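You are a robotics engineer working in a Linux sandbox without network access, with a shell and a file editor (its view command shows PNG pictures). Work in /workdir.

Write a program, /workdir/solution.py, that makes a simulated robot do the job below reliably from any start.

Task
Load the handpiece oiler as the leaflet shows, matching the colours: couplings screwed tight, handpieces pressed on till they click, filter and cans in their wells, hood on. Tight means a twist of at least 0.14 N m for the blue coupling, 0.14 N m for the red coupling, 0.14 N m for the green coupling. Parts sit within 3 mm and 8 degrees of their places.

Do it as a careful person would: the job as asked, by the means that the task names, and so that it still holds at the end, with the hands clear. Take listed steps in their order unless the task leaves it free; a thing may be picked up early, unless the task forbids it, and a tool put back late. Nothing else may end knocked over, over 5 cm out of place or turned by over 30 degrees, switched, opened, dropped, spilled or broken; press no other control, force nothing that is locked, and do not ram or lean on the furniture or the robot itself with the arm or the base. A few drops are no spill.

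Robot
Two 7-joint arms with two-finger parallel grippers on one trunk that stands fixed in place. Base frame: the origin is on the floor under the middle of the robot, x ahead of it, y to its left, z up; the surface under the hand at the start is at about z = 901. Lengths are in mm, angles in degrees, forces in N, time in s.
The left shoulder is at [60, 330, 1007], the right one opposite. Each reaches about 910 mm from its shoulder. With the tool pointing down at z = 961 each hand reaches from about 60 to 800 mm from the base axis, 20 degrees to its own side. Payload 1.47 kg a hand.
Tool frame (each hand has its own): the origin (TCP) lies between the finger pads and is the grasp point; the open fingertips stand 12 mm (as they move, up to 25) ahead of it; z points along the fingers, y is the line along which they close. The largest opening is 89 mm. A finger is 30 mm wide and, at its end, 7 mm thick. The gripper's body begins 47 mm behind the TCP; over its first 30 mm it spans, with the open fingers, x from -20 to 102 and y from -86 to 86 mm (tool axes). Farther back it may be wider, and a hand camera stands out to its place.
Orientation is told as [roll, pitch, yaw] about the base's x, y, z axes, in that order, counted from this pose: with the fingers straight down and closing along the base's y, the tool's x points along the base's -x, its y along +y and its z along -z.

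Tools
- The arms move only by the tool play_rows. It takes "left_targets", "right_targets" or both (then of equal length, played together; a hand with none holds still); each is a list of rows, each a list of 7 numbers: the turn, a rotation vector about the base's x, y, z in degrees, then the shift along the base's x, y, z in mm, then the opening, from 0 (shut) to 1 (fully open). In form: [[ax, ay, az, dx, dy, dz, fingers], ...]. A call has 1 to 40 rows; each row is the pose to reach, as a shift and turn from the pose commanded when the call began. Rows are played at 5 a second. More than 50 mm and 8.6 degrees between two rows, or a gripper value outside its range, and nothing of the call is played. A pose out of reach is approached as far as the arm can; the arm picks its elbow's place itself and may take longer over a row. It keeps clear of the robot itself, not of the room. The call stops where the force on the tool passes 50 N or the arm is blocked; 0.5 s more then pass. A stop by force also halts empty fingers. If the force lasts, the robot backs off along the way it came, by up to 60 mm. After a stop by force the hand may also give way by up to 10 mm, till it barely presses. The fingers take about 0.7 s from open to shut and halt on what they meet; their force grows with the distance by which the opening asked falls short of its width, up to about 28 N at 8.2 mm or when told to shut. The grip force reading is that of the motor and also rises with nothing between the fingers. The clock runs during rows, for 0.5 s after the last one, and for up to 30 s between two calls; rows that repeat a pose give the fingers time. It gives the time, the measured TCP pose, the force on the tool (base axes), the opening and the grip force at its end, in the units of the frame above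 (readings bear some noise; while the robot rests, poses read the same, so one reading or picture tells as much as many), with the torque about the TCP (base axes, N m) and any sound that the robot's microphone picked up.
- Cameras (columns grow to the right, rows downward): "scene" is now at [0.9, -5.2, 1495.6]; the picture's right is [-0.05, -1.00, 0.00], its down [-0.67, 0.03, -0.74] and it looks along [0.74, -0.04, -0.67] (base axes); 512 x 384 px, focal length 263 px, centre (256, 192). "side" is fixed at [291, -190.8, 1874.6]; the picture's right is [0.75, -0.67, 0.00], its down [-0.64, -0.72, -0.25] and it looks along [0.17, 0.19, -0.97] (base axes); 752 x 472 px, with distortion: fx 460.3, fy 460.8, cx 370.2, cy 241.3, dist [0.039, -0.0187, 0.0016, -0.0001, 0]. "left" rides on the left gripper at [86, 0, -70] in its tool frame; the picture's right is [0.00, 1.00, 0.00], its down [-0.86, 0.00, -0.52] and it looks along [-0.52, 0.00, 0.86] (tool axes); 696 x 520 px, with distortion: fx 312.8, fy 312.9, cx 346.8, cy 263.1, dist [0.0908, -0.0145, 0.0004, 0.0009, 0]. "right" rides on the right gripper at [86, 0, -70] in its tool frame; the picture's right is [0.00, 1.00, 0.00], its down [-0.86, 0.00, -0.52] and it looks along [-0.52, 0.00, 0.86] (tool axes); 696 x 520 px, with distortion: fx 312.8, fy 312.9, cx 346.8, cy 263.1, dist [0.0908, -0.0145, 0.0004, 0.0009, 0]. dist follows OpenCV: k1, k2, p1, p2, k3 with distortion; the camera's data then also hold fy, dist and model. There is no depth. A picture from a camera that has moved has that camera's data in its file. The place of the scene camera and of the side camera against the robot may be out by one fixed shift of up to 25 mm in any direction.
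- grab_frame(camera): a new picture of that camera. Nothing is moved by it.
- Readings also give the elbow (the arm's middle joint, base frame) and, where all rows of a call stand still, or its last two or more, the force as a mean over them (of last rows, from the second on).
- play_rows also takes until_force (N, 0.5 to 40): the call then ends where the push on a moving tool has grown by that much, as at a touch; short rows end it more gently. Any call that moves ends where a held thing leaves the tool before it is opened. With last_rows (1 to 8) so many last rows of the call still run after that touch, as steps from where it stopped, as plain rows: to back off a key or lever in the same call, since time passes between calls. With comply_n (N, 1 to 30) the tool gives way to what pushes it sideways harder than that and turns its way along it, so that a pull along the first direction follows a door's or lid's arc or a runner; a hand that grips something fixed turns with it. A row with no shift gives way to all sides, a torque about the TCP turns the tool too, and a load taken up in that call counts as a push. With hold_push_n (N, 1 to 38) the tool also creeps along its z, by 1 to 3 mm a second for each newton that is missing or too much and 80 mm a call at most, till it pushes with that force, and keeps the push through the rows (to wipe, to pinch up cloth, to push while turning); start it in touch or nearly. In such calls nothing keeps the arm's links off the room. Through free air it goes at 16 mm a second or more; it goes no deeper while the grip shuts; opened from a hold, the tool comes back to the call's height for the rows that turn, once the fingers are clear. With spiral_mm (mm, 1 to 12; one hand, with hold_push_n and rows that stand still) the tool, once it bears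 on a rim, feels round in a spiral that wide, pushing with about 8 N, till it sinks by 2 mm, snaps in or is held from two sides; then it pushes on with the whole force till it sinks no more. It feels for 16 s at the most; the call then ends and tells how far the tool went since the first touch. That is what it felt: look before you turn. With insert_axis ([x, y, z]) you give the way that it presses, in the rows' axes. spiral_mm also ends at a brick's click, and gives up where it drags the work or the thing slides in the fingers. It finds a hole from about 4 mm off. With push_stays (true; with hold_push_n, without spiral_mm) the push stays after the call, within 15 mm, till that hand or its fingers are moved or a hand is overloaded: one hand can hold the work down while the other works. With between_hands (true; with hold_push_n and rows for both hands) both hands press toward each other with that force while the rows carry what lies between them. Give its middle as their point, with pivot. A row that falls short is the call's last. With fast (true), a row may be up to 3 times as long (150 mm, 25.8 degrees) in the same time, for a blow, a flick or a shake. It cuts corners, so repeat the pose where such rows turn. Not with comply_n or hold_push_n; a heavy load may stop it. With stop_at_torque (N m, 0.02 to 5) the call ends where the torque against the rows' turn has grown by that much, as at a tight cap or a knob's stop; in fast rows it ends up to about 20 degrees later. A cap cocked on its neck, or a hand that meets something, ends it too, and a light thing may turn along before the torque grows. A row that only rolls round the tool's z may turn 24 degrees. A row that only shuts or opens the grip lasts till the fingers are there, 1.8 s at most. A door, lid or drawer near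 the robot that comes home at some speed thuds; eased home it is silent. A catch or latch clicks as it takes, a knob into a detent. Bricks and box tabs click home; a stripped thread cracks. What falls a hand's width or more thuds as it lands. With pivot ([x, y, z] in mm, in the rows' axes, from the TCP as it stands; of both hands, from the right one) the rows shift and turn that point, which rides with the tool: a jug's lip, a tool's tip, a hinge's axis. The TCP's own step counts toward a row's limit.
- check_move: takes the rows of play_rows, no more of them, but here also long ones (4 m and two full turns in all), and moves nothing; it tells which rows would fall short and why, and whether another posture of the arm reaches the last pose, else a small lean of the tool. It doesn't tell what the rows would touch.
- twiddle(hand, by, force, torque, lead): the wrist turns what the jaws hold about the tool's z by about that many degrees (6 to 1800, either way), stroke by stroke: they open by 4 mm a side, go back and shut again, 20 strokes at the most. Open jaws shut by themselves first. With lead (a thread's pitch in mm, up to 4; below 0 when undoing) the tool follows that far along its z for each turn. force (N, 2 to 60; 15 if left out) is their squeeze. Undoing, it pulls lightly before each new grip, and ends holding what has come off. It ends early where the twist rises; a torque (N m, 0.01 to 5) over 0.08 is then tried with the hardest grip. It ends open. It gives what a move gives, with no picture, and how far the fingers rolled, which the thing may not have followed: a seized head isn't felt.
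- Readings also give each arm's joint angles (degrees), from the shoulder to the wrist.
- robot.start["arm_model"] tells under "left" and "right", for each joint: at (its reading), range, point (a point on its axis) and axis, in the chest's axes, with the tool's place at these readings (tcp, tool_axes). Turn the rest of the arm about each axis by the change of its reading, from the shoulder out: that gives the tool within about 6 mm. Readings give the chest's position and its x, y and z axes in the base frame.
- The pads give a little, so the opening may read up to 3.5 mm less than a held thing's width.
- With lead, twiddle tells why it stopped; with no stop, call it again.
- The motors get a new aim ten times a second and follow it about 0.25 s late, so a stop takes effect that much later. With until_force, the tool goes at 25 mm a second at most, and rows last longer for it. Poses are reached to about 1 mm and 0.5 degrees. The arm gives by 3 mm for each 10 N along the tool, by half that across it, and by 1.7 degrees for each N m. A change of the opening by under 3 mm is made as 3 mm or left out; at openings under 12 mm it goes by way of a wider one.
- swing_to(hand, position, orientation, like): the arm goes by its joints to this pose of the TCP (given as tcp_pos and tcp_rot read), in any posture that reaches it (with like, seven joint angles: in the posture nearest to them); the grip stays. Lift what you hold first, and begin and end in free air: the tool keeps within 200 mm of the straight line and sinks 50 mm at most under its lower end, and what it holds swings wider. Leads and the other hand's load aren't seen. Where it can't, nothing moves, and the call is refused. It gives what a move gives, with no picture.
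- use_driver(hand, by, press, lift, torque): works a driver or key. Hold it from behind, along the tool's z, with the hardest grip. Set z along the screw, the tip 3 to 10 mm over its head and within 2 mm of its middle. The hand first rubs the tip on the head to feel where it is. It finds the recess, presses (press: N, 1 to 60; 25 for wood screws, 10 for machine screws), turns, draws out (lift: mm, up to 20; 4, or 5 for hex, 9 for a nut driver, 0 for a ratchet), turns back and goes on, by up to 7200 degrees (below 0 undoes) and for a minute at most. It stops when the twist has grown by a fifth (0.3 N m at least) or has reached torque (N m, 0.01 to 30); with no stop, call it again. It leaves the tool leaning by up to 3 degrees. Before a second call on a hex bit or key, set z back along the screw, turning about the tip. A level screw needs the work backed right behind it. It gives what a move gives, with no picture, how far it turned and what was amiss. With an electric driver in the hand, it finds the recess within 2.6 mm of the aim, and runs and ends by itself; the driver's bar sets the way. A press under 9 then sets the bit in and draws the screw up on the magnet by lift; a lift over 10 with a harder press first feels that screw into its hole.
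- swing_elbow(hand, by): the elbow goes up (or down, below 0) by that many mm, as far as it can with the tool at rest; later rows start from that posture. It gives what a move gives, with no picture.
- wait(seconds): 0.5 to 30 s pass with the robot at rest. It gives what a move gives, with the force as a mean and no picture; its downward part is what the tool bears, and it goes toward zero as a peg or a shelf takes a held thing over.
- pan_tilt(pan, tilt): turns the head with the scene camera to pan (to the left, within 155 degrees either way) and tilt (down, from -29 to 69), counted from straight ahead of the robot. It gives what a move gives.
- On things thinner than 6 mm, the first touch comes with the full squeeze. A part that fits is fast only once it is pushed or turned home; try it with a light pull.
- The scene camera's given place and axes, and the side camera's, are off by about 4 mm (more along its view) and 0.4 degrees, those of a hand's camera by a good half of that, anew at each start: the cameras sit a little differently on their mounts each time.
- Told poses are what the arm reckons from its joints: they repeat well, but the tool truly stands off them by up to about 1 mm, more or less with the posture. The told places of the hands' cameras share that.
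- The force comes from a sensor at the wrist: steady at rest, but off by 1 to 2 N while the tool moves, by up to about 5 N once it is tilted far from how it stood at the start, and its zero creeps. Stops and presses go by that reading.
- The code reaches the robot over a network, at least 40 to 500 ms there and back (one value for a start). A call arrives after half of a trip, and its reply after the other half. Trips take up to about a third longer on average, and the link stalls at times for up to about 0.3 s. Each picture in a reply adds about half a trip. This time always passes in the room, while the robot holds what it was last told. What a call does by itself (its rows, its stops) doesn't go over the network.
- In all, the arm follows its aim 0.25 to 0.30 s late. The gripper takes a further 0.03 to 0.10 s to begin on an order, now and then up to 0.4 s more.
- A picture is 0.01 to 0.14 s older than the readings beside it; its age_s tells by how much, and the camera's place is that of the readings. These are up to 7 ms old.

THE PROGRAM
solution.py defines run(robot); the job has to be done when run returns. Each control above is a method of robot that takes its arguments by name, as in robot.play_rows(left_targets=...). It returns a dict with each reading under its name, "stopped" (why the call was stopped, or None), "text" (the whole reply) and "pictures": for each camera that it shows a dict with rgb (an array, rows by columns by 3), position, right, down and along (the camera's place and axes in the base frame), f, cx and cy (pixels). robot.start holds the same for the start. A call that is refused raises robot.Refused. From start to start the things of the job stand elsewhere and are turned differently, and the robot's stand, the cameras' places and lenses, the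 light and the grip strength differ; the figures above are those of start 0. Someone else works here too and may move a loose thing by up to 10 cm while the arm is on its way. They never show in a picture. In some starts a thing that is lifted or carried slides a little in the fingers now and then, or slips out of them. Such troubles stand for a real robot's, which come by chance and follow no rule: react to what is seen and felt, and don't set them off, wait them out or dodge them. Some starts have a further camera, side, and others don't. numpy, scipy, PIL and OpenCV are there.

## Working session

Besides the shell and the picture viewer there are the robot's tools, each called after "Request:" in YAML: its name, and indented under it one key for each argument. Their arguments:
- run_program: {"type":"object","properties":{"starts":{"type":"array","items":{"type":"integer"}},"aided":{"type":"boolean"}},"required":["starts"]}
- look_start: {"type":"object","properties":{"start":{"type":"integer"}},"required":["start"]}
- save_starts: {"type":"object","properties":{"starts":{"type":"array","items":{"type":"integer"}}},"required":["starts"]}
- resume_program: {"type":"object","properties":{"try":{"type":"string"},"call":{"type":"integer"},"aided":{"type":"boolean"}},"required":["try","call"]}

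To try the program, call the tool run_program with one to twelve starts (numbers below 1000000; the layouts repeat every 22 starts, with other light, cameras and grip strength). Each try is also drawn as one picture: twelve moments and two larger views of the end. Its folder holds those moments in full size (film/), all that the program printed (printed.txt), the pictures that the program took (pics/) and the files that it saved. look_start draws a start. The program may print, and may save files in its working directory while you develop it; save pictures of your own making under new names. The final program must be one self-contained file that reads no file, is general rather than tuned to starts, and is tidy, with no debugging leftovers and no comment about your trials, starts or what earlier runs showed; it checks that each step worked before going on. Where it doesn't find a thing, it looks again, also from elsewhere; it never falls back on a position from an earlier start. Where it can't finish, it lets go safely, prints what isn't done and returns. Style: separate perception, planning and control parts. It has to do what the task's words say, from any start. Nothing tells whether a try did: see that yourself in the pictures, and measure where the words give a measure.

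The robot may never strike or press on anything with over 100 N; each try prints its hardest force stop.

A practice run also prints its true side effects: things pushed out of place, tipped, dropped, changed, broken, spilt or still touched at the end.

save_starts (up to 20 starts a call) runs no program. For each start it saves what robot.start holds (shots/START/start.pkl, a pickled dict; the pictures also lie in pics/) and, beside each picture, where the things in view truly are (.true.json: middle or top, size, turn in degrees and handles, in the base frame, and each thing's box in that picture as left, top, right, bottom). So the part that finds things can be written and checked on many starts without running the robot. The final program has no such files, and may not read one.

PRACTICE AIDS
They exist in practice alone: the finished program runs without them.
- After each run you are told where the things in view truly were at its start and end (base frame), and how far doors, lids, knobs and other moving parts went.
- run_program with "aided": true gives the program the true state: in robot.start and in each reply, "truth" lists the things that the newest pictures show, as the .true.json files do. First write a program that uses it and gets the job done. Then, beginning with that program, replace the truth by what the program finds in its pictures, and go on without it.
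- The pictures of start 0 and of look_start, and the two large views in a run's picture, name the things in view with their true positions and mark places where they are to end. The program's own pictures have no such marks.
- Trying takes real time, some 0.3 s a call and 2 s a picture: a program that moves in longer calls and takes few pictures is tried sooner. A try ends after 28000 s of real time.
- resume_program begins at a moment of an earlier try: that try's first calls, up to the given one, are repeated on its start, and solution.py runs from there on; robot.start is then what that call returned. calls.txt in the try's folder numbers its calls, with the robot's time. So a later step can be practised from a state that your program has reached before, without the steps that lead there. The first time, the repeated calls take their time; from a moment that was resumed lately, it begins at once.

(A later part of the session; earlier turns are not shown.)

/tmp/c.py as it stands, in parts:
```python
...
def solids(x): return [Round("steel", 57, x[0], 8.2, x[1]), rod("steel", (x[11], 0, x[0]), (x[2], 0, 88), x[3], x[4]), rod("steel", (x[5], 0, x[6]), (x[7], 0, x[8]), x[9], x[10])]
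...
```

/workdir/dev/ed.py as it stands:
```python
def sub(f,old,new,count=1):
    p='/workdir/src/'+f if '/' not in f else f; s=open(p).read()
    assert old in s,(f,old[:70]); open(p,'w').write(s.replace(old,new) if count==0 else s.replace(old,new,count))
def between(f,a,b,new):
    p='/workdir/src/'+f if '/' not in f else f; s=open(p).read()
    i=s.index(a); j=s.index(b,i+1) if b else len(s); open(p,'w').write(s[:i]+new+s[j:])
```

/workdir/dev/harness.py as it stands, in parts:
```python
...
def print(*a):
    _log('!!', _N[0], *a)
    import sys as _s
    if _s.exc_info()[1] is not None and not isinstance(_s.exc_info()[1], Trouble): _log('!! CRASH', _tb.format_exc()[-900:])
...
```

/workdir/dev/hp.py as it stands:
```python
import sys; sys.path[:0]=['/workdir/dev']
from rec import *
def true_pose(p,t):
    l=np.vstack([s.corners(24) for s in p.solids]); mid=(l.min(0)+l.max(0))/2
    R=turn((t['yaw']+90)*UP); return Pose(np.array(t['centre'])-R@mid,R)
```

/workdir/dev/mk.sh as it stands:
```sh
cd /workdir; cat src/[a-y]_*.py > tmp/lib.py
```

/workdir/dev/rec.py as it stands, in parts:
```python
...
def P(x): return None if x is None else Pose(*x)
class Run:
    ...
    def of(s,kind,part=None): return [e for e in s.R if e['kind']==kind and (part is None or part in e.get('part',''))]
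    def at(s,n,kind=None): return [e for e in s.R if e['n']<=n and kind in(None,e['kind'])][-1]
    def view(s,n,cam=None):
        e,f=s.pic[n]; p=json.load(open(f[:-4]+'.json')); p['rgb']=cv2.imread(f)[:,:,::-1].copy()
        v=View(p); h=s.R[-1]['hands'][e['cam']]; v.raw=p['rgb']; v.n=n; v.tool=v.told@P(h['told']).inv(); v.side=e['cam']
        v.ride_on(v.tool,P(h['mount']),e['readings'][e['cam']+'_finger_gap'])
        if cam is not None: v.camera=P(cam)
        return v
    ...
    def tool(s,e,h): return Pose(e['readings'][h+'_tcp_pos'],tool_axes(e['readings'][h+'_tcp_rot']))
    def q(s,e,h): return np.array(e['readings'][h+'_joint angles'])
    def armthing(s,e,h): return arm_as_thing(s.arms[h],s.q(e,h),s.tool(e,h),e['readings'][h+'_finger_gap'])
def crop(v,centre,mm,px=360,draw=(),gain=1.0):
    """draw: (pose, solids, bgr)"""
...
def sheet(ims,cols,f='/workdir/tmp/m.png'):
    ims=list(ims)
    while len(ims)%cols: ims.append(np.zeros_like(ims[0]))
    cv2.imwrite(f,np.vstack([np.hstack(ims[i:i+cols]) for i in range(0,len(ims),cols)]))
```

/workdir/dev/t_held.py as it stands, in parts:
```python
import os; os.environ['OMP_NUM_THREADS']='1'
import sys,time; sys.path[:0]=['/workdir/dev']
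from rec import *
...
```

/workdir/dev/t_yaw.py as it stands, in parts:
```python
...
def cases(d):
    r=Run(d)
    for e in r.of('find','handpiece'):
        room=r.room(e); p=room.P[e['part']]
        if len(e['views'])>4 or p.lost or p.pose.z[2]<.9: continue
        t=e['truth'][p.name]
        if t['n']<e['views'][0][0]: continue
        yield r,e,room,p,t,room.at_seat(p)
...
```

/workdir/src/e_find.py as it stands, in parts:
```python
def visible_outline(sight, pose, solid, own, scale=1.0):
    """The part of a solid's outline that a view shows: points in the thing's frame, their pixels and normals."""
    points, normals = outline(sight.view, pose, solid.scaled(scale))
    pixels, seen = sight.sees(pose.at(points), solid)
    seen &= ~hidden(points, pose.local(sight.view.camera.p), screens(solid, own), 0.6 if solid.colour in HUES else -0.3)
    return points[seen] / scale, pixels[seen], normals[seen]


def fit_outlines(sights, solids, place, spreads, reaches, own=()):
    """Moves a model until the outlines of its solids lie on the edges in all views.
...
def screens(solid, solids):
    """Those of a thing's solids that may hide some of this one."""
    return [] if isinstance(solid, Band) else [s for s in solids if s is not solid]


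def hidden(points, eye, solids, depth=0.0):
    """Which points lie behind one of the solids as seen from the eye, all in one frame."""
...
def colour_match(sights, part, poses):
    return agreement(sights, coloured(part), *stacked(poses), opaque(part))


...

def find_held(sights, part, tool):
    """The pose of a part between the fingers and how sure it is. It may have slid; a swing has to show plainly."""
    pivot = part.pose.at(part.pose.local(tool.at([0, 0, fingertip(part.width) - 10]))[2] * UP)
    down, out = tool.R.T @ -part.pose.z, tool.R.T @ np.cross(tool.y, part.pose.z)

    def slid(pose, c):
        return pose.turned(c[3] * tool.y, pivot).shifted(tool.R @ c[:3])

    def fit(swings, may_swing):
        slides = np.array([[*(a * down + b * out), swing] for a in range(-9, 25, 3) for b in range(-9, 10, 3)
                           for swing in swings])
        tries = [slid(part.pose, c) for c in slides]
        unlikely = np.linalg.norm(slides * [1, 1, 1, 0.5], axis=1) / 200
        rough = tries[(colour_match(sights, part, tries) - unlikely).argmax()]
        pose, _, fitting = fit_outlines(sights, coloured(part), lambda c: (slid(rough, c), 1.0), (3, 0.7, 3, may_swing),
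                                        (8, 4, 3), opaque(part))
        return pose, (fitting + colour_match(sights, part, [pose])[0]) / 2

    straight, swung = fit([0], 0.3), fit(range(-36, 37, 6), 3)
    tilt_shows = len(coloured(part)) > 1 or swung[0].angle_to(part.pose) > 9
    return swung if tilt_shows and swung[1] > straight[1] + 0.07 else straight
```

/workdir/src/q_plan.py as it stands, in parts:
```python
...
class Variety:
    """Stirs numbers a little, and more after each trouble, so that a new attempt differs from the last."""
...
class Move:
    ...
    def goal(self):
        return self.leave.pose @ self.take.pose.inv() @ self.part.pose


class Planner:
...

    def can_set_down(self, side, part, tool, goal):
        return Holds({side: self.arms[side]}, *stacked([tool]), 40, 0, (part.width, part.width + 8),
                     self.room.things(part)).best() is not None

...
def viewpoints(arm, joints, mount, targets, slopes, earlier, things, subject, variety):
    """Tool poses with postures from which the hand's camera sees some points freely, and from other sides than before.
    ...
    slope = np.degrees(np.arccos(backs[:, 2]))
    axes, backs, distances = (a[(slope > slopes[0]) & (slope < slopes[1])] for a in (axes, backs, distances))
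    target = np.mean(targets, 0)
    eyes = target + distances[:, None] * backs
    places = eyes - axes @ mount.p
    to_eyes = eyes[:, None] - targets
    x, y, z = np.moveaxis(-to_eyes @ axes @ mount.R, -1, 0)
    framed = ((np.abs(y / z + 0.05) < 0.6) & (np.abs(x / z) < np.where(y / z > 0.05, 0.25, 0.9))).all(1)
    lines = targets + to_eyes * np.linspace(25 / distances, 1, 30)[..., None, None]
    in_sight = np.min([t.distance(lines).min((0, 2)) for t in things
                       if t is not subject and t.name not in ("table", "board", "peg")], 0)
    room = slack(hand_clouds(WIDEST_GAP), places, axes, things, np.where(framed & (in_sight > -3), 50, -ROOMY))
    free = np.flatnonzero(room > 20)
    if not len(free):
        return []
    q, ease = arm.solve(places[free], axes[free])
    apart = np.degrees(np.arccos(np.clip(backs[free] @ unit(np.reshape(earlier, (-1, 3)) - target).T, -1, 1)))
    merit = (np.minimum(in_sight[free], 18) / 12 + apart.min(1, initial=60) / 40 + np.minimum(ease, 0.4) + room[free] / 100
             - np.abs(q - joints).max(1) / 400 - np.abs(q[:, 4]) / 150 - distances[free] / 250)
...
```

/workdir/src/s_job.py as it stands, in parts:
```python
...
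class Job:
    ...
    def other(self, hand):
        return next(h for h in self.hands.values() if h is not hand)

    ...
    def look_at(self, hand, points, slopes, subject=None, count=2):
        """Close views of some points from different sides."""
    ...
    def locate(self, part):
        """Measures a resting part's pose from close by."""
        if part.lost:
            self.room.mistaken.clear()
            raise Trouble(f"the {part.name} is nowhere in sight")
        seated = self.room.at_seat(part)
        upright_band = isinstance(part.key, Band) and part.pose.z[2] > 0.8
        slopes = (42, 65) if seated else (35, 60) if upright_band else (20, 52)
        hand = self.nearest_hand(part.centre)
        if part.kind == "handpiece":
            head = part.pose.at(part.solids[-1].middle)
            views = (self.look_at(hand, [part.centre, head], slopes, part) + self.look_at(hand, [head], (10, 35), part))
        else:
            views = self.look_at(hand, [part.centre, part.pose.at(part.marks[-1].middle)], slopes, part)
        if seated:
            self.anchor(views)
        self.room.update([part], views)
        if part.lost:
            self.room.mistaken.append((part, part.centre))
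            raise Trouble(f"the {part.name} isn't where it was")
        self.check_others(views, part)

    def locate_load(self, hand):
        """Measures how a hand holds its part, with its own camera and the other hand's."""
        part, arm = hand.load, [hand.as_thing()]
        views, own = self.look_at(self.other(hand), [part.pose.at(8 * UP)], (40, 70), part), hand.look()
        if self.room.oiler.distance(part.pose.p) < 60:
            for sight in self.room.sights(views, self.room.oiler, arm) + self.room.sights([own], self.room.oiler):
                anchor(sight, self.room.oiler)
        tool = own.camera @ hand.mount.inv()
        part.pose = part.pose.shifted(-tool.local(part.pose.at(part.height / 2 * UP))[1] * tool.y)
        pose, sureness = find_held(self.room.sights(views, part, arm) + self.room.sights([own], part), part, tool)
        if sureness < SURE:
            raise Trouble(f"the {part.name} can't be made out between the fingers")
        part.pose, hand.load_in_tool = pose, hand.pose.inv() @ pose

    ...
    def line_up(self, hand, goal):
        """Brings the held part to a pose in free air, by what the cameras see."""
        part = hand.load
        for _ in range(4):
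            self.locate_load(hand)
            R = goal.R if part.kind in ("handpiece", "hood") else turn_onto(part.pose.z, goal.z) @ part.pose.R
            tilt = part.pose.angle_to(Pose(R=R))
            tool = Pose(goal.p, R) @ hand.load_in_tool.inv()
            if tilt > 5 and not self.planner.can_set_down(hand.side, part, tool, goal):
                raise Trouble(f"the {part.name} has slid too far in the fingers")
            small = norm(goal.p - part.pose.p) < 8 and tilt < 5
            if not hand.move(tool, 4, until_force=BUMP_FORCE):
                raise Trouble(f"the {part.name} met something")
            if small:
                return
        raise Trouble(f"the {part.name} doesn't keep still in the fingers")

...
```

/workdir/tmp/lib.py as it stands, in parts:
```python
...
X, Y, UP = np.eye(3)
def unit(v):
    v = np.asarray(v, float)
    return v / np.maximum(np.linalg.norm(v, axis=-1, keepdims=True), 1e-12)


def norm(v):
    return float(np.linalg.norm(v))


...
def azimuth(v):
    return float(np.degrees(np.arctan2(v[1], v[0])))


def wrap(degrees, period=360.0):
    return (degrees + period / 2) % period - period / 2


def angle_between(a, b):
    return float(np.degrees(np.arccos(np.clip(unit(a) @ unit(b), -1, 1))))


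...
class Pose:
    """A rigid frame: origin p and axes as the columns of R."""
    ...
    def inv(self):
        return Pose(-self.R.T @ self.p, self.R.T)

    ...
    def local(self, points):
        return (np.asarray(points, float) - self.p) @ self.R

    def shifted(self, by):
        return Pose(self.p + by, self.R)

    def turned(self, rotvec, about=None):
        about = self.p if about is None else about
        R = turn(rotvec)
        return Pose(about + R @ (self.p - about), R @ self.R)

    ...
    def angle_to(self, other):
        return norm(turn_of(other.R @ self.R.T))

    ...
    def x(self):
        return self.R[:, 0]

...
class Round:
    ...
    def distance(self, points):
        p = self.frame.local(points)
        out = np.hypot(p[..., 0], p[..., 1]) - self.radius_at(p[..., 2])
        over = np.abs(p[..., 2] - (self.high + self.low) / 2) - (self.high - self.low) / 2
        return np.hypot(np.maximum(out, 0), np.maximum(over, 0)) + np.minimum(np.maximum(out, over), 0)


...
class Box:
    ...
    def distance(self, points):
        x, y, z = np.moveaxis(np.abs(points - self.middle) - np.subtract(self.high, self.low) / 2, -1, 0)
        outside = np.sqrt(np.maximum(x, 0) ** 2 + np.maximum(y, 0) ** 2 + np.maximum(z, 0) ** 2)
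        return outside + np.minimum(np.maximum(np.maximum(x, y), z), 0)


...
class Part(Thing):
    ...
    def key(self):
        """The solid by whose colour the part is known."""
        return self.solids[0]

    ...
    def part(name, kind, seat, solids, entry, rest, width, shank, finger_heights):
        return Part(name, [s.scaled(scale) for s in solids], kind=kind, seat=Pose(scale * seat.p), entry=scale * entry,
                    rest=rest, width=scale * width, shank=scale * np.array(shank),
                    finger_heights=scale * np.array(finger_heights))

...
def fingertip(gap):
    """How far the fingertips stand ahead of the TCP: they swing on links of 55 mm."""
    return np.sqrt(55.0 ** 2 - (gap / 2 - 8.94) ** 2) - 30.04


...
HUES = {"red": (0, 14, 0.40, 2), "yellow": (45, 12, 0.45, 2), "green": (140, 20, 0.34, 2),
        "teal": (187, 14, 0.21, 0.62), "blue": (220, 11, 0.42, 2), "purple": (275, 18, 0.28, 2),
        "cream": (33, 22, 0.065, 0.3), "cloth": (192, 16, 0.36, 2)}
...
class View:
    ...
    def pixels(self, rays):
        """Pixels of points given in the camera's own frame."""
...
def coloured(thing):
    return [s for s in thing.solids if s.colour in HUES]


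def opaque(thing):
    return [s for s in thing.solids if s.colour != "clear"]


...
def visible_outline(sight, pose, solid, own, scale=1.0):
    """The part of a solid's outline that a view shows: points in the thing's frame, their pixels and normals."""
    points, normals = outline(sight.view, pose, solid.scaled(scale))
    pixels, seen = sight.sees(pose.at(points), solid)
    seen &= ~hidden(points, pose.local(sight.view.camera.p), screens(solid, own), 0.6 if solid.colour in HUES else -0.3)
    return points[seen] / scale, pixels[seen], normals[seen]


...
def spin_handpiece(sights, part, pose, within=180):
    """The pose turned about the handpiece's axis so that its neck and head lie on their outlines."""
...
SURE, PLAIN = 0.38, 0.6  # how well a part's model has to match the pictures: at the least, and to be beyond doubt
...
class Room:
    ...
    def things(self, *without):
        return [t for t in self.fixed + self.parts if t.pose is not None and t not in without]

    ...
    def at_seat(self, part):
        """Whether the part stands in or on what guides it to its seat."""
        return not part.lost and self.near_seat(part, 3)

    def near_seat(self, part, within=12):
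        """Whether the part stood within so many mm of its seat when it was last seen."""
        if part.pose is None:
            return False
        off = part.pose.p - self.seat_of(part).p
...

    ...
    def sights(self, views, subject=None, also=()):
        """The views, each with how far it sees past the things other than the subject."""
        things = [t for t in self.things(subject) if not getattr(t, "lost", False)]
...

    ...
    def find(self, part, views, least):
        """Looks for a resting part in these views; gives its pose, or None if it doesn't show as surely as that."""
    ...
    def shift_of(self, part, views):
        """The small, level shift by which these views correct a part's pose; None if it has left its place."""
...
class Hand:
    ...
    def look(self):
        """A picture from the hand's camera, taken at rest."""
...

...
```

View /workdir/tmp/m.png

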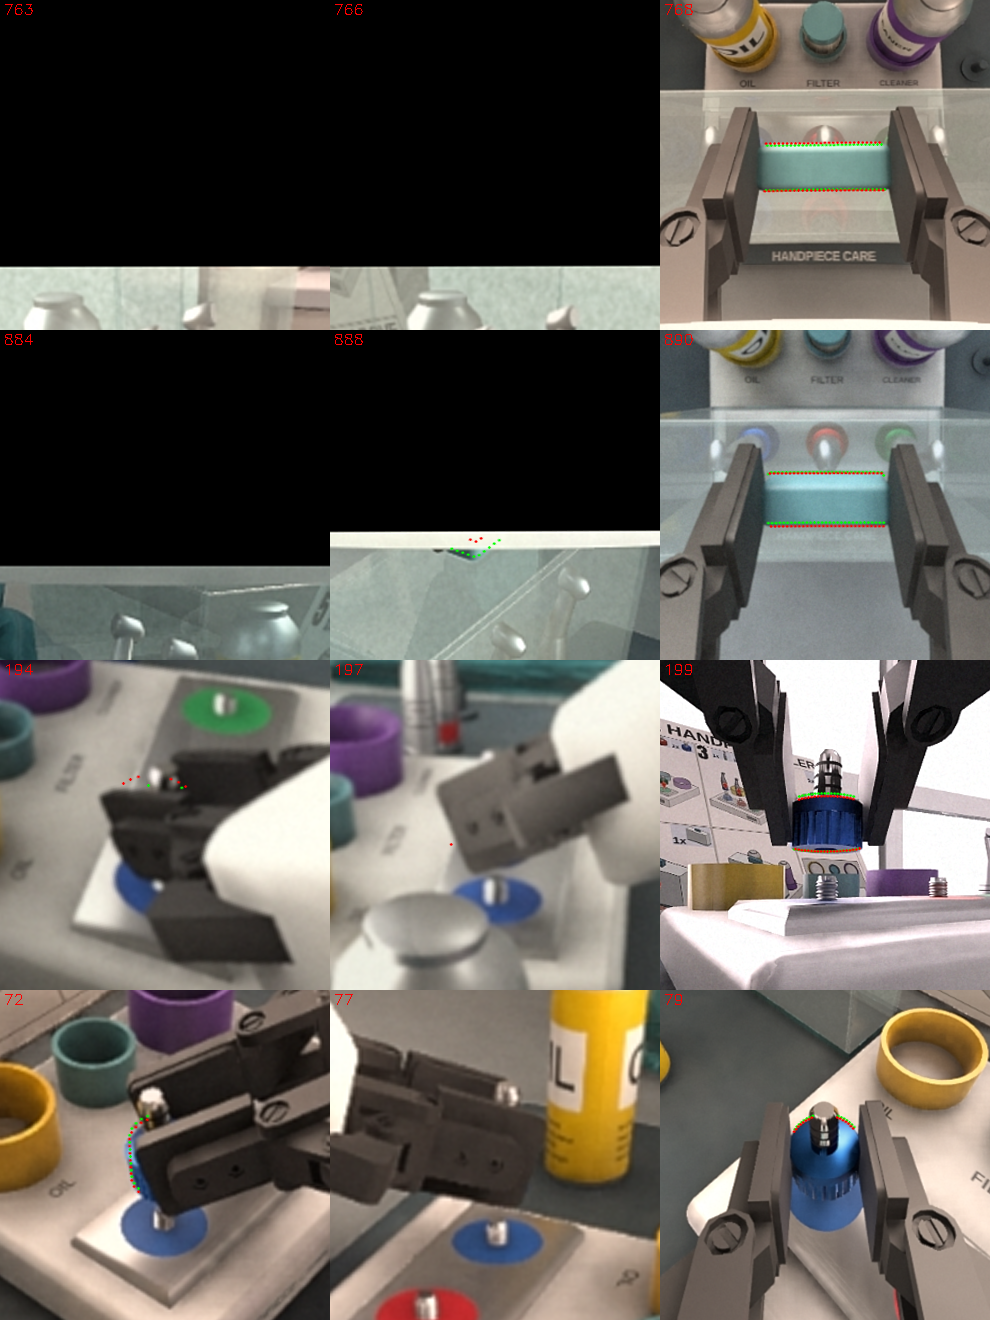

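```bash
cd /workdir && cat > tmp/e.py <<'E'
import sys; sys.path[:0]=['/workdir/dev']
from ed import *
between('e_find.py','def find_held(',None,'''def find_held(sights, part, tool):
    """The pose of a part between the fingers and how sure it is. It may have slid down; all else has to show plainly."""
    pivot = part.pose.at(part.pose.local(tool.at([0, 0, fingertip(part.width) - 10]))[2] * UP)
    ways = np.array([-part.pose.z, np.cross(tool.y, part.pose.z), tool.y])

    def slid(pose, c):
        """The size is left free, lest it be taken for a sign of the distance."""
        pose = pose.turned(c[3] * tool.y, pivot)
        return pose.shifted(c[:3] @ ways - c[4] * pose.R @ part.key.middle), 1 + c[4]

    def fit(swings, may_swing):
        slides = np.array(list(itertools.product(range(-6, 25, 3), range(-9, 10, 3), [0], swings, [0])))
        tries = [slid(part.pose, c)[0] for c in slides]
        unlikely = np.linalg.norm(slides * [1, 4, 0, 0.5, 0], axis=1) / 200 + np.maximum(-slides[:, 0], 0) / 30
        rough = tries[(colour_match(sights, part, tries) - unlikely).argmax()]
        pose, _, fitting = fit_outlines(sights, coloured(part), partial(slid, rough), (2.5, 2, 0.7, may_swing, 0.1),
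                                        (8, 4, 3), opaque(part))
        return pose, (fitting + colour_match(sights, part, [pose])[0]) / 2

    straight, swung = fit([0], 0.3), fit(range(-36, 37, 6), 3)
    tilt_shows = len(coloured(part)) > 1 or swung[0].angle_to(part.pose) > 9
    return swung if tilt_shows and swung[1] > straight[1] + 0.07 else straight


''')
sub('q_plan.py','''    lines = targets + to_eyes * np.linspace(25 / distances, 1, 30)[..., None, None]
    in_sight = np.min([t.distance(lines).min((0, 2)) for t in things
''','''    lines = targets + to_eyes * np.geomspace(10 / distances, 1, 40)[..., None, None]
    in_sight = np.min([t.distance(lines if t.name == "arm" else lines[11:]).min((0, 2)) for t in things
''')
sub('s_job.py','''        views, own = self.look_at(self.other(hand), [part.pose.at(8 * UP)], (40, 70), part), hand.look()
''','''        slopes = (15, 75) if part.kind == "coupling" else (40, 75)
        views, own = self.look_at(self.other(hand), part.pose.at([8 * UP, part.key.middle]), slopes, part), hand.look()
''')
sub('s_job.py','''            tool = Pose(goal.p, R) @ hand.load_in_tool.inv()
''','''            tool = (Pose(goal.p, R) @ hand.load_in_tool.inv()).shifted(hand.aim.p - hand.pose.p)
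''')
sub('s_job.py','seated = self.room.at_seat(part)\n','seated = self.room.near_seat(part)\n')
sub('q_plan.py','def can_set_down(self, side, part, tool, goal):','def can_set_down(self, side, part, tool):')
sub('s_job.py','can_set_down(hand.side, part, tool, goal)','can_set_down(hand.side, part, tool)')
E
python3 tmp/e.py && sh dev/mk.sh && python3 dev/t_held.py '016_*' && cat > tmp/a.py <<'E'
import sys; sys.path[:0]=['/workdir/dev']
from rec import *
for nm in ('016_start14','016_start19','016_start22'):
  r=Run(nm)
  for e in r.of('held'):
    room=r.room(e); p=room.P[e['part']]
    if p.kind not in('coupling','hood'): continue
    side=r.pic[e['views'][-1][0]][0]['cam']; oth='left' if side=='right' else 'right'; tool=P(e['tool']); m=P(e['hands'][oth]['mount']); eyes=[]; o=[]
    for k in range(2):
        v=viewpoints(r.arms[oth],r.q(e,oth),m,p.pose.at([8*UP,p.key.middle]),(15,75) if p.kind=='coupling' else (40,75),eyes,room.things()+[r.armthing(e,side)],p,Variety())
        if not v: o.append(None); continue
        eye=(v[0][0]@m).p; eyes.append(eye); d=unit(eye-p.centre); o.append((round(angle_between(d,UP)),round(azimuth(d)),round(abs(float(d@tool.y)),2),round(norm(eye-p.centre))))
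    print(nm,e['n'],p.name,side,round(azimuth(tool.y)),o)
E
python3 tmp/a.py
```

```text
016_start10 849 splash hood v3 prior [-0.5 -1.  -0.2] 0 fit [-0.5 -1.8 -5.7] 0 s0.71
016_start14 199 blue coupling v3 prior [ 0.8 -0.3  2.8] -2 fit [ 1.4 -0.2  4.4] -2 s0.59
016_start15 198 red coupling v3 prior [0.1 1.  0.5] -5 fit [0.3 1.5 0.3] -5 s0.88; 848 mist filter v3 prior [-0.8  0.1 -0.1] 0 fit [0.2 0.1 0.5] 0 s0.50; 979 splash hood v3 prior [-0.7  0.9 -0.4] 0 fit [-2.2  0.6 -8.7] 0 s0.81
016_start17 137 red coupling v3 prior [-0.1 -0.2  2.6] -5 fit [ 0.4  1.4 -0.3] -5 s0.83; 296 blue handpiece v3 prior [-0.8 -0.6  4.3] -1 fit [ 0.4 -0.4  0.9] -1 s0.80; 514 green handpiece v3 prior [-1.  -0.7  3.9] 0 fit [-0.2  0.1  0.5] 0 s0.77; 642 cleaner can v3 prior [ 0.9 -0.5  3. ] 0 fit [ 0.1 -0.5 -0.5] 0 s0.70; 762 splash hood v3 prior [ 0.1 -0.1 -0.5] 0 fit [ 0.4 -0.1 -4.9] 0 s0.89
016_start19 79 blue coupling v3 prior [-0.7 -0.2 -1.3] -9 fit [-0.8 -0.3 -1.1] -9 s0.62; 301 green coupling v3 prior [ 1.5  1.2 -2.6] 0 fit [ 0.3 -0.2 -0.1] 1 s0.91; 768 splash hood v3 prior [-1.5 -0.7 -2. ] 0 fit [ -0.7  -0.8 -15.5] 0 s0.85; 777 splash hood v3 prior [ 0.5 -0.9  8.2] 0 fit [ 0.9 -1.   6.6] 0 s0.87; 791 splash hood v3 prior [-0.7 -0.3  8.2] -1 fit [-1.2 -0.2  4.7] -1 s0.70; 803 splash hood v3 prior [ 1.6 -1.   9.7] -1 fit [ 1.4 -1.   9.3] -1 s0.84; 870 splash hood v3 prior [ 0.6 -1.3 -1.6] 0 fit [ 7.1 -2.4 11.8] 0 s0.36
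016_start2 77 blue coupling v3 prior [-1.7 -0.9  0.9] -6 fit [-1.3 -1.   0.2] -6 s0.86; 332 green coupling v3 prior [-2.8 -1.1  2.2] -8 fit [-1.3 -0.2 -0.7] -8 s0.80; 882 splash hood v3 prior [ 0.1 -0.2  4.5] 0 fit [-0.1 -0.1 -6.6] 0 s0.84; 916 splash hood v3 prior [-0.5 -1.1  3.5] -0 fit [-0.6 -1.5  2.3] -0 s0.91; 1034 splash hood v3 prior [0.6 0.  4.3] -1 fit [ 1.4 -0.3 -6.3] -1 s0.88
016_start21 730 splash hood v3 prior [-0.8 -0.9 -0.8] 0 fit [ 0.5 -1.4 -6.7] 0 s0.77
016_start22 315 blue handpiece v3 prior [-0.5 -0.4  3.3] 0 fit [-0.7 -0.5  0.3] 0 s0.85; 470 green handpiece v3 prior [0.  1.2 4.1] 0 fit [-0.7  0.6  0.3] 0 s0.81; 890 splash hood v3 prior [-0.7 -0.4  0.1] 0 fit [-0.3 -0.4 -5.2] 0 s0.76; 905 splash hood v3 prior [ 1.  -0.7  4.6] -0 fit [ 1.  -0.8  2.5] -0 s0.92; 918 splash hood v3 prior [1.5 0.2 6.3] 0 fit [1.7 0.1 6.6] 0 s0.91; 1030 splash hood v3 prior [ 0.5 -1.  -0.5] 0 fit [ 0.5 -0.9 -6.3] 0 s0.70
016_start27 221 green coupling v3 prior [ 0.9 -0.8  0.4] -3 fit [ 1.  -0.8  0.4] -3 s0.86; 705 splash hood v3 prior [-0.4 -0.5 -0.8] 0 fit [ 0.8 -0.4 -8.9] 0 s0.69; 719 splash hood v3 prior [ 0.9 -0.1  4.2] -1 fit [ -1.6  -0.6 -10.7] -2 s0.54
016_start30 603 mist filter v3 prior [ 0.  -2.6 -2. ] 0 fit [-0.3 -1.  -1.5] 0 s0.82; 696 oil can v3 prior [-1.1 -0.6 -2.9] -1 fit [-1.3 -0.6 -3.1] -1 s0.62
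coupling 28 rms xy0 xy z0 z t0 t [1.36, 0.91, 1.53, 1.08, 3.02, 3.02] sure [0.59, 0.86]
handpiece 29 rms xy0 xy z0 z t0 t [1.54, 0.85, 1.65, 0.8, 0.78, 0.78] sure [0.71, 0.8]
filter 11 rms xy0 xy z0 z t0 t [1.57, 1.01, 0.96, 0.64, 0.46, 0.49] sure [0.5, 0.75]
can 18 rms xy0 xy z0 z t0 t [1.21, 0.7, 1.53, 1.21, 0.49, 0.44] sure [0.57, 0.68]
hood 21 rms xy0 xy z0 z t0 t [1.09, 2.08, 4.21, 7.3, 0.5, 0.51] sure [0.36, 0.84]
016_start14 199 blue coupling right 52 [(18, 92, 0.24, 330), (19, -137, 0.32, 330)]
016_start19 79 blue coupling left -56 [(19, 30, 0.03, 270), (19, -168, 0.12, 270)]
016_start19 228 red coupling right -55 [(35, 57, 0.22, 270), (64, 90, 0.74, 270)]
016_start19 301 green coupling right -40 [(64, 90, 0.58, 220), (19, 62, 0.07, 220)]
016_start19 768 splash hood right -100 [(75, 120, 0.74, 307), (60, 140, 0.43, 233)]
016_start19 777 splash hood right -100 [(75, 120, 0.74, 307), (61, 65, 0.84, 233)]
016_start19 791 splash hood right -103 [(75, 120, 0.71, 307), (60, 65, 0.85, 232)]
016_start19 803 splash hood right -100 [(75, 120, 0.73, 307), (60, 65, 0.84, 232)]
016_start19 870 splash hood right 79 [(75, 120, 0.73, 307), (55, 150, 0.27, 289)]
016_start22 77 blue coupling left -65 [(23, -158, 0.02, 220), (35, 15, 0.1, 220)]
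016_start22 154 red coupling right -65 [(24, 39, 0.1, 270), (48, 175, 0.37, 270)]
016_start22 230 green coupling right 86 [(20, 1, 0.03, 270), (65, 60, 0.82, 220)]
016_start22 890 splash hood left -94 [(74, -165, 0.32, 379), (63, -50, 0.64, 186)]
016_start22 905 splash hood left -94 [(60, -155, 0.42, 234), (63, -50, 0.63, 185)]
016_start22 918 splash hood left -94 [(74, -165, 0.32, 378), (63, -50, 0.63, 186)]
016_start22 1030 splash hood right -95 [(74, 150, 0.41, 308), (63, 50, 0.72, 186)]
```

```bash
cd /workdir && cat > tmp/e.py <<'E'
import sys; sys.path[:0]=['/workdir/dev']
from ed import *
between('e_find.py','def find_held(',None,'''def find_held(sights, part, tool):
    """The pose of a part between the fingers and how sure it is. It may have slid down; all else has to show plainly."""
    pivot = part.pose.at(part.pose.local(tool.at([0, 0, fingertip(part.width) - 10]))[2] * UP)
    ways = np.array([-part.pose.z, np.cross(tool.y, part.pose.z), tool.y])

    def slid(pose, c):
        return pose.turned(c[3] * tool.y, pivot).shifted(c[:3] @ ways)

    def grown(pose, by):
        """Grown about its mark: the size is left free, lest it be taken for a sign of the distance."""
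        return pose.shifted(-by * pose.R @ part.key.middle), 1 + by

    def fit(swings, may_swing):
        slides = np.array(list(itertools.product(range(-6, 25, 3), range(-9, 10, 3), [0], swings)))
        tries = [slid(part.pose, c) for c in slides]
        unlikely = np.linalg.norm(slides * [1, 4, 0, 0.5], axis=1) / 200 + np.maximum(-slides[:, 0], 0) / 30
        rough = tries[(colour_match(sights, part, tries) - unlikely).argmax()]
        pose, size, fitting = fit_outlines(sights, coloured(part), lambda c: grown(slid(rough, c), c[4]),
                                           (2.5, 2, 0.7, may_swing, 0.1), (8, 4, 3), opaque(part))
        pose = grown(pose, 1 - size)[0]
        return pose, (fitting + colour_match(sights, part, [pose])[0]) / 2

    straight, swung = fit([0], 0.3), fit(range(-36, 37, 6), 3)
    tilt_shows = len(coloured(part)) > 1 or swung[0].angle_to(part.pose) > 9
    return swung if tilt_shows and swung[1] > straight[1] + 0.07 else straight


''')
sub('e_find.py','''    seen &= ~hidden(points, pose.local(sight.view.camera.p), screens(solid, own), 0.6 if solid.colour in HUES else -0.3)
    return points[seen] / scale, pixels[seen], normals[seen]''','''    points, eye = points / scale, pose.local(sight.view.camera.p) / scale
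    seen &= ~hidden(points, eye, screens(solid, own), 0.6 if solid.colour in HUES else -0.3)
    return points[seen], pixels[seen], normals[seen]''')
E
python3 tmp/e.py && sh dev/mk.sh && python3 dev/t_held.py '016_*' '015_*' | cut -c1-420
```

```text
016_start14 199 blue coupling v3 prior [ 0.8 -0.3  2.8] -2 fit [ 1.4 -0.2  3.3] -2 s0.73
016_start15 198 red coupling v3 prior [0.1 1.  0.5] -5 fit [ 0.3  1.5 -0.1] -5 s0.88; 848 mist filter v3 prior [-0.8  0.1 -0.1] 0 fit [0.2 0.1 1.4] 0 s0.49; 979 splash hood v3 prior [-0.7  0.9 -0.4] 0 fit [-2.2  0.6 -4.5] 0 s0.81
016_start17 137 red coupling v3 prior [-0.1 -0.2  2.6] -5 fit [ 0.4  1.4 -0.4] -5 s0.83; 296 blue handpiece v3 prior [-0.8 -0.6  4.3] -1 fit [ 0.4 -0.4  0.8] -1 s0.80; 514 green handpiece v3 prior [-1.  -0.7  3.9] 0 fit [-0.2  0.1  0.3] 0 s0.77; 642 cleaner can v3 prior [ 0.9 -0.5  3. ] 0 fit [ 0.1 -0.5 -0.1] 0 s0.69
016_start19 79 blue coupling v3 prior [-0.7 -0.2 -1.3] -9 fit [-0.8 -0.3 -0.8] -9 s0.62; 301 green coupling v3 prior [ 1.5  1.2 -2.6] 0 fit [ 0.3 -0.2 -0.3] 1 s0.89; 777 splash hood v3 prior [ 0.5 -0.9  8.2] 0 fit [ 0.9 -1.   8.2] 0 s0.87; 791 splash hood v3 prior [-0.7 -0.3  8.2] -1 fit [-1.2 -0.2  8.4] -1 s0.70; 803 splash hood v3 prior [ 1.6 -1.   9.7] -1 fit [ 1.4 -1.   9.7] -1 s0.84; 870 splash hood v3 prior [ 0
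016_start2 77 blue coupling v3 prior [-1.7 -0.9  0.9] -6 fit [-1.3 -1.   0. ] -6 s0.86; 332 green coupling v3 prior [-2.8 -1.1  2.2] -8 fit [-1.3 -0.2 -0.7] -8 s0.80; 882 splash hood v3 prior [ 0.1 -0.2  4.5] 0 fit [-0.1 -0.1 -1.2] 0 s0.88; 916 splash hood v3 prior [-0.5 -1.1  3.5] -0 fit [-0.6 -1.5  3.7] -0 s0.91; 1034 splash hood v3 prior [0.6 0.  4.3] -1 fit [ 1.4 -0.3 -2. ] -1 s0.89
016_start22 315 blue handpiece v3 prior [-0.5 -0.4  3.3] 0 fit [-0.7 -0.5  0.3] 0 s0.85; 470 green handpiece v3 prior [0.  1.2 4.1] 0 fit [-0.7  0.6  0.2] 0 s0.80; 905 splash hood v3 prior [ 1.  -0.7  4.6] -0 fit [ 1.  -0.8  4.7] -0 s0.92; 918 splash hood v3 prior [1.5 0.2 6.3] 0 fit [1.7 0.1 6.2] 0 s0.91
016_start27 221 green coupling v3 prior [ 0.9 -0.8  0.4] -3 fit [ 1.  -0.8  0.3] -3 s0.86; 719 splash hood v3 prior [ 0.9 -0.1  4.2] -1 fit [-1.5 -0.6 -1.3] -2 s0.76
016_start30 603 mist filter v3 prior [ 0.  -2.6 -2. ] 0 fit [-0.3 -1.  -1.5] 0 s0.82
015_start0 427 red handpiece v3 prior [-1.6 -1.1  2.9] 0 fit [-0.9  0.1  0.1] 0 s0.83
015_start1 53 blue coupling v3 prior [ 2.9 -0.8 -1.4] -1 fit [0.4 0.6 0.1] -1 s0.76; 113 blue coupling v3 prior [ 3.2 -1.4 -0.7] -5 fit [ 1.5 -0.6  0.2] -5 s0.85; 230 red coupling v3 prior [-0.2 -1.   3.9] -6 fit [ 0.1 -0.7 -0.4] -6 s0.86; 302 green coupling v3 prior [1.2 2.7 5.6] -6 fit [ 0.9  1.1 -0.6] -6 s0.87; 770 splash hood v3 prior [1.4 1.2 6.6] -1 fit [2.2 1.5 3.1] -1 s0.93
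015_start12 53 blue coupling v3 prior [ 0.1  0.3 -1.5] -5 fit [ 0.6  0.2 -1. ] -5 s0.81; 72 blue coupling v3 prior [-1.8  0.2  0.3] -6 fit [-1.7  0.2 -0.8] -6 s0.81; 255 green coupling v3 prior [-2.   0.1 -3. ] -8 fit [-2.3  0.3 -0.7] -8 s0.81
015_start16 166 red coupling v3 prior [-2.5  0.5  1.4] -11 fit [-2.6  0.7 -0.2] -11 s0.55; 177 red coupling v3 prior [-1.8  0.8 -0.3] -4 fit [-0.9  0.8 -0.4] -4 s0.67; 441 red handpiece v3 prior [ 0.6 -0.6  1.3] -2 fit [ 1.1  0.4 -0.2] -2 s0.76; 649 cleaner can v3 prior [-0.2 -0.3  2.7] -1 fit [-0.1  0.4  1.4] -1 s0.49; 780 splash hood v3 prior [3.4 0.9 0.3] -2 fit [3.5 1.1 0.3] -2 s0.79
015_start18 74 blue coupling v3 prior [ 0.4 -0.7 -1. ] -3 fit [ 0.1 -0.9 -1.2] -3 s0.88; 174 red coupling v3 prior [1.9 0.2 2.4] -4 fit [-0.  -0.3 -0.5] -4 s0.86; 358 blue handpiece v3 prior [-0.4 -0.8  2.1] -3 fit [-1.5 -0.8  0.4] -3 s0.75; 369 blue handpiece v3 prior [1.5 0.  0.1] -3 fit [ 1.5 -0.1 -0.3] -3 s0.76
015_start20 337 blue handpiece v3 prior [ 0.2 -0.5 16.8] -1 fit [-0.3 -0.1 -0.1] -1 s0.79
015_start6 70 blue coupling v3 prior [-0.8  3.8 -1.8] -7 fit [-0.5  1.1  0.5] -7 s0.89; 250 green coupling v3 prior [3.4 0.2 1. ] -9 fit [ 1.6 -0.   0.3] -9 s0.91; 437 red handpiece v3 prior [ 0.4 -0.4  0.6] -3 fit [1.  0.2 1. ] -3 s0.78; 623 cleaner can v3 prior [0.5 0.6 4.8] 0 fit [-0.7  0.1  0.4] 0 s0.75; 667 oil can v3 prior [0.2 0.5 3.2] 0 fit [-0.7  0.6  0.5] 0 s0.64
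015_start9 253 green coupling v3 prior [-1.8 -0.2 -1.4] -10 fit [ 0.1  0.4 -0.6] 2 s0.81; 354 blue handpiece v3 prior [0.1 6.3 1.6] -9 fit [0.3 4.9 0.2] -9 s0.65; 365 blue handpiece v3 prior [-0.6  1.3 -0.1] -3 fit [-0.3  1.   0.2] -3 s0.73; 780 splash hood v3 prior [ 4.3 -0.7 -0.1] -4 fit [ 3.5 -0.5 -3.1] -4 s0.91
coupling 61 rms xy0 xy z0 z t0 t [1.62, 0.97, 1.57, 0.77, 3.73, 3.52] sure [0.55, 0.85]
handpiece 54 rms xy0 xy z0 z t0 t [1.59, 1.09, 2.7, 0.68, 1.58, 1.58] sure [0.65, 0.79]
filter 17 rms xy0 xy z0 z t0 t [1.42, 0.95, 0.89, 0.79, 0.49, 0.5] sure [0.49, 0.76]
can 27 rms xy0 xy z0 z t0 t [1.09, 0.72, 1.78, 0.97, 0.47, 0.46] sure [0.49, 0.67]
hood 30 rms xy0 xy z0 z t0 t [1.53, 2.1, 3.84, 3.83, 0.91, 0.92] sure [0.7, 0.9]
```

```bash
cd /workdir && cat dev/t_yaw.py && time python3 dev/t_yaw.py '016_*' | cut -c1-300
```

```text
import os; os.environ['OMP_NUM_THREADS']='1'
import sys; sys.path[:0]=['/workdir/dev']
from rec import *
from hp import true_pose
from multiprocessing import Pool
def cases(d):
    r=Run(d)
    for e in r.of('find','handpiece'):
        room=r.room(e); p=room.P[e['part']]
        if len(e['views'])>4 or p.lost or p.pose.z[2]<.9: continue
        t=e['truth'][p.name]
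        if t['n']<e['views'][0][0]: continue
        yield r,e,room,p,t,room.at_seat(p)
def one(d):
    out=[]
    for r,e,room,p,t,seated in cases(d):
        V=r.views(e); pose=room.find(p,V,SURE)
        out.append((d[-11:],e['n'],seated,len(V),t['tilt'],round(wrap(azimuth(pose.x)-t['yaw']-90)) if pose else 99))
    return out
if __name__=='__main__':
    with Pool(2) as pool: A=sum(pool.map(one,[d for a in sys.argv[1:] for d in sorted(glob.glob('/workdir/runs/'+a))]),[])
    for s in (0,1):
        B=[a for a in A if a[2]==s]; print(s,len(B),'rms',np.sqrt(np.mean([a[5]**2 for a in B])).round(1),[a[5] for a in B]); print([a for a in B if abs(a[5])>4])
0 30 rms 2.6 [0, -2, -1, -1, -1, -1, -3, -2, -3, -5, 3, 1, -3, 2, 2, -3, -2, -1, -6, -2, 1, 0, -4, 6, -1, -2, 1, 0, 0, -2]
[('016_start17', 277, False, 4, 0, -5), ('016_start21', 309, False, 4, 0, -6), ('016_start22', 451, False, 4, 0, 6)]
1 79 rms 3.4 [-6, -4, -3, 0, 1, 5, 5, 4, -1, 4, 1, 2, 4, -6, 4, -2, 5, -7, 4, 7, 10, -2, -1, -5, 1, 1, -4, 3, 0, 1, -1, 0, 1, 3, 3, 4, 0, 3, 0, 0, 0, 0, -1, -1, -3, -1, 1, 4, 1, 0, -1, 2, -2, -2, -3, 2, -4, 3, -5, 2, -5, 3, 1, -1, 2, 6, 4, 2, -2, 5, 1, 2, -7, -6, 2, 2, 0, 1, 1]
[('016_start10', 398, True, 4, 0, -6), ('016_start10', 596, True, 4, 0, 5), ('016_start10', 623, True, 4, 0, 5), ('016_start15', 591, True, 4, 0, -6), ('016_start15', 660, True, 4, 0, 5), ('016_start15', 683, True, 4, 0, -7), ('016_start15', 758, True, 4, 0, 7), ('016_start15', 787, True, 4, 0, 10),
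real	0m40.037s
user	1m10.712s
sys	0m0.790s
```

```bash
cd /workdir && cat > tmp/a.py <<'E'
import os; os.environ['OMP_NUM_THREADS']='1'
import sys; sys.path[:0]=['/workdir/dev']
from t_yaw import *
def one(d):
    r=Run(d); A=[];B=[]
    for e in r.of('shift','handpiece'):
        room=r.room(e); p=room.P[e['part']]; t=e['truth'][p.name]; V=r.views(e)
        sh=room.shift_of(p,V)
        if sh is None: continue
        pose=spin_handpiece(room.sights(V,p),p,p.pose.shifted(sh),24); h=p.pose.at([5,0,92]); dd=V[0].camera.p-h
        A.append((round(norm(dd)),round(angle_between(dd,UP)),round(wrap(azimuth(dd)-t['yaw']-90)),round(wrap(azimuth(pose.x)-t['yaw']-90))))
    for r,e,room,p,t,seated in cases(d):
        V=r.views(e); pose=room.find(p,V,SURE)
        if not pose: continue
        for s in room.sights(V,p):
            q=spin_handpiece([s],p,pose,24); dd=s.view.camera.p-pose.at([5,0,92])
            B.append((round(norm(dd)),round(angle_between(dd,UP)),round(wrap(azimuth(dd)-t['yaw']-90)),round(wrap(azimuth(q.x)-t['yaw']-90))))
    return A,B
with Pool(2) as pool: R=pool.map(one,sorted(glob.glob('/workdir/runs/016_*')))
A=np.array(sum([r[0] for r in R],[])); B=np.array(sum([r[1] for r in R],[]))
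print(A[np.argsort(A[:,2])].tolist())
def st(m): return '%d: %.1f/%.1f'%(m.sum(),np.median(B[m,3]),1.48*np.median(np.abs(B[m,3]))) if m.any() else '-'
print('dist',[st((B[:,0]>=a)&(B[:,0]<b)) for a,b in((0,210),(210,240),(240,300),(300,500))])
for a,b in((0,20),(20,36),(36,55),(55,90)): print(a,b,[st((B[:,1]>=a)&(B[:,1]<b)&(abs(wrap(B[:,2]-z))<=22)) for z in range(-180,180,45)])
E
python3 tmp/a.py
```

```text
[[148, 23, -82, 3], [146, 10, -58, 10], [146, 10, -24, 4], [145, 11, -22, -10], [150, 9, -19, 2], [149, 33, -18, -3], [148, 10, -17, 2], [146, 22, -3, 1], [145, 21, 0, 0], [139, 19, 9, -8], [148, 22, 29, 0], [145, 34, 29, -1], [142, 22, 32, -1], [142, 19, 32, -13], [145, 22, 32, 0], [149, 23, 33, -6], [148, 21, 34, -7], [151, 22, 34, 2], [140, 35, 47, 4], [149, 34, 50, 0], [139, 35, 53, 6], [140, 36, 59, -3], [150, 34, 65, -6], [144, 23, 78, -3], [140, 36, 78, -7], [150, 24, 82, -4], [143, 24, 96, 1], [153, 24, 107, 1], [155, 1, 166, -5]]
dist ['219: 1.0/4.4', '217: -1.0/4.4', '-', '-']
0 20 ['-', '-', '4: 0.0/0.7', '3: 6.0/8.9', '9: 11.0/22.2', '3: -2.0/3.0', '-', '-']
20 36 ['30: -1.0/3.0', '35: -2.0/4.4', '5: -1.0/4.4', '25: 4.0/7.4', '22: 3.5/5.9', '23: -4.0/7.4', '18: 0.5/4.4', '38: -2.5/4.4']
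36 55 ['-', '3: 5.0/10.4', '-', '5: 4.0/5.9', '7: 2.0/4.4', '4: -2.5/5.2', '1: 6.0/8.9', '-']
55 90 ['25: -2.0/3.0', '43: 1.0/4.4', '33: -3.0/7.4', '20: 1.0/1.5', '21: 4.0/5.9', '14: -1.0/5.9', '14: 1.5/5.2', '31: -1.0/4.4']
```

```bash
cd /workdir && cat dev/hp.py | head -20; cat > tmp/a.py <<'E'
import os; os.environ['OMP_NUM_THREADS']='1'
import sys; sys.path[:0]=['/workdir/dev']
from t_yaw import *
ims=[]
for nm,n in (('016_start10',398),('016_start15',683),('016_start15',787),('016_start22',451)):
    r=Run(nm); e=[x for x in r.of('find','handpiece') if x['n']==n][0]; room=r.room(e); p=room.P[e['part']]; t=e['truth'][p.name]
    V=r.views(e); pose=room.find(p,V,SURE); err=wrap(azimuth(pose.x)-t['yaw']-90); tp=pose.turned(-err*UP); print(nm,err)
    for s in room.sights(V,p):
        ims.append(crop(s.view,tp.at([5,0,84]),24,340,[(x,[visible_outline(s,x,so,opaque(p))[0] for so in p.solids[3:]],c) for x,c in((tp,(0,255,0)),(pose,(0,0,255)))]))
sheet(ims,4)
E
python3 tmp/a.py
```

```text
import sys; sys.path[:0]=['/workdir/dev']
from rec import *
def true_pose(p,t):
    l=np.vstack([s.corners(24) for s in p.solids]); mid=(l.min(0)+l.max(0))/2
    R=turn((t['yaw']+90)*UP); return Pose(np.array(t['centre'])-R@mid,R)
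016_start10 -6.134152942809521
016_start15 -6.855157748819693
016_start15 10.104548558942952
016_start22 5.9999999980750545
```

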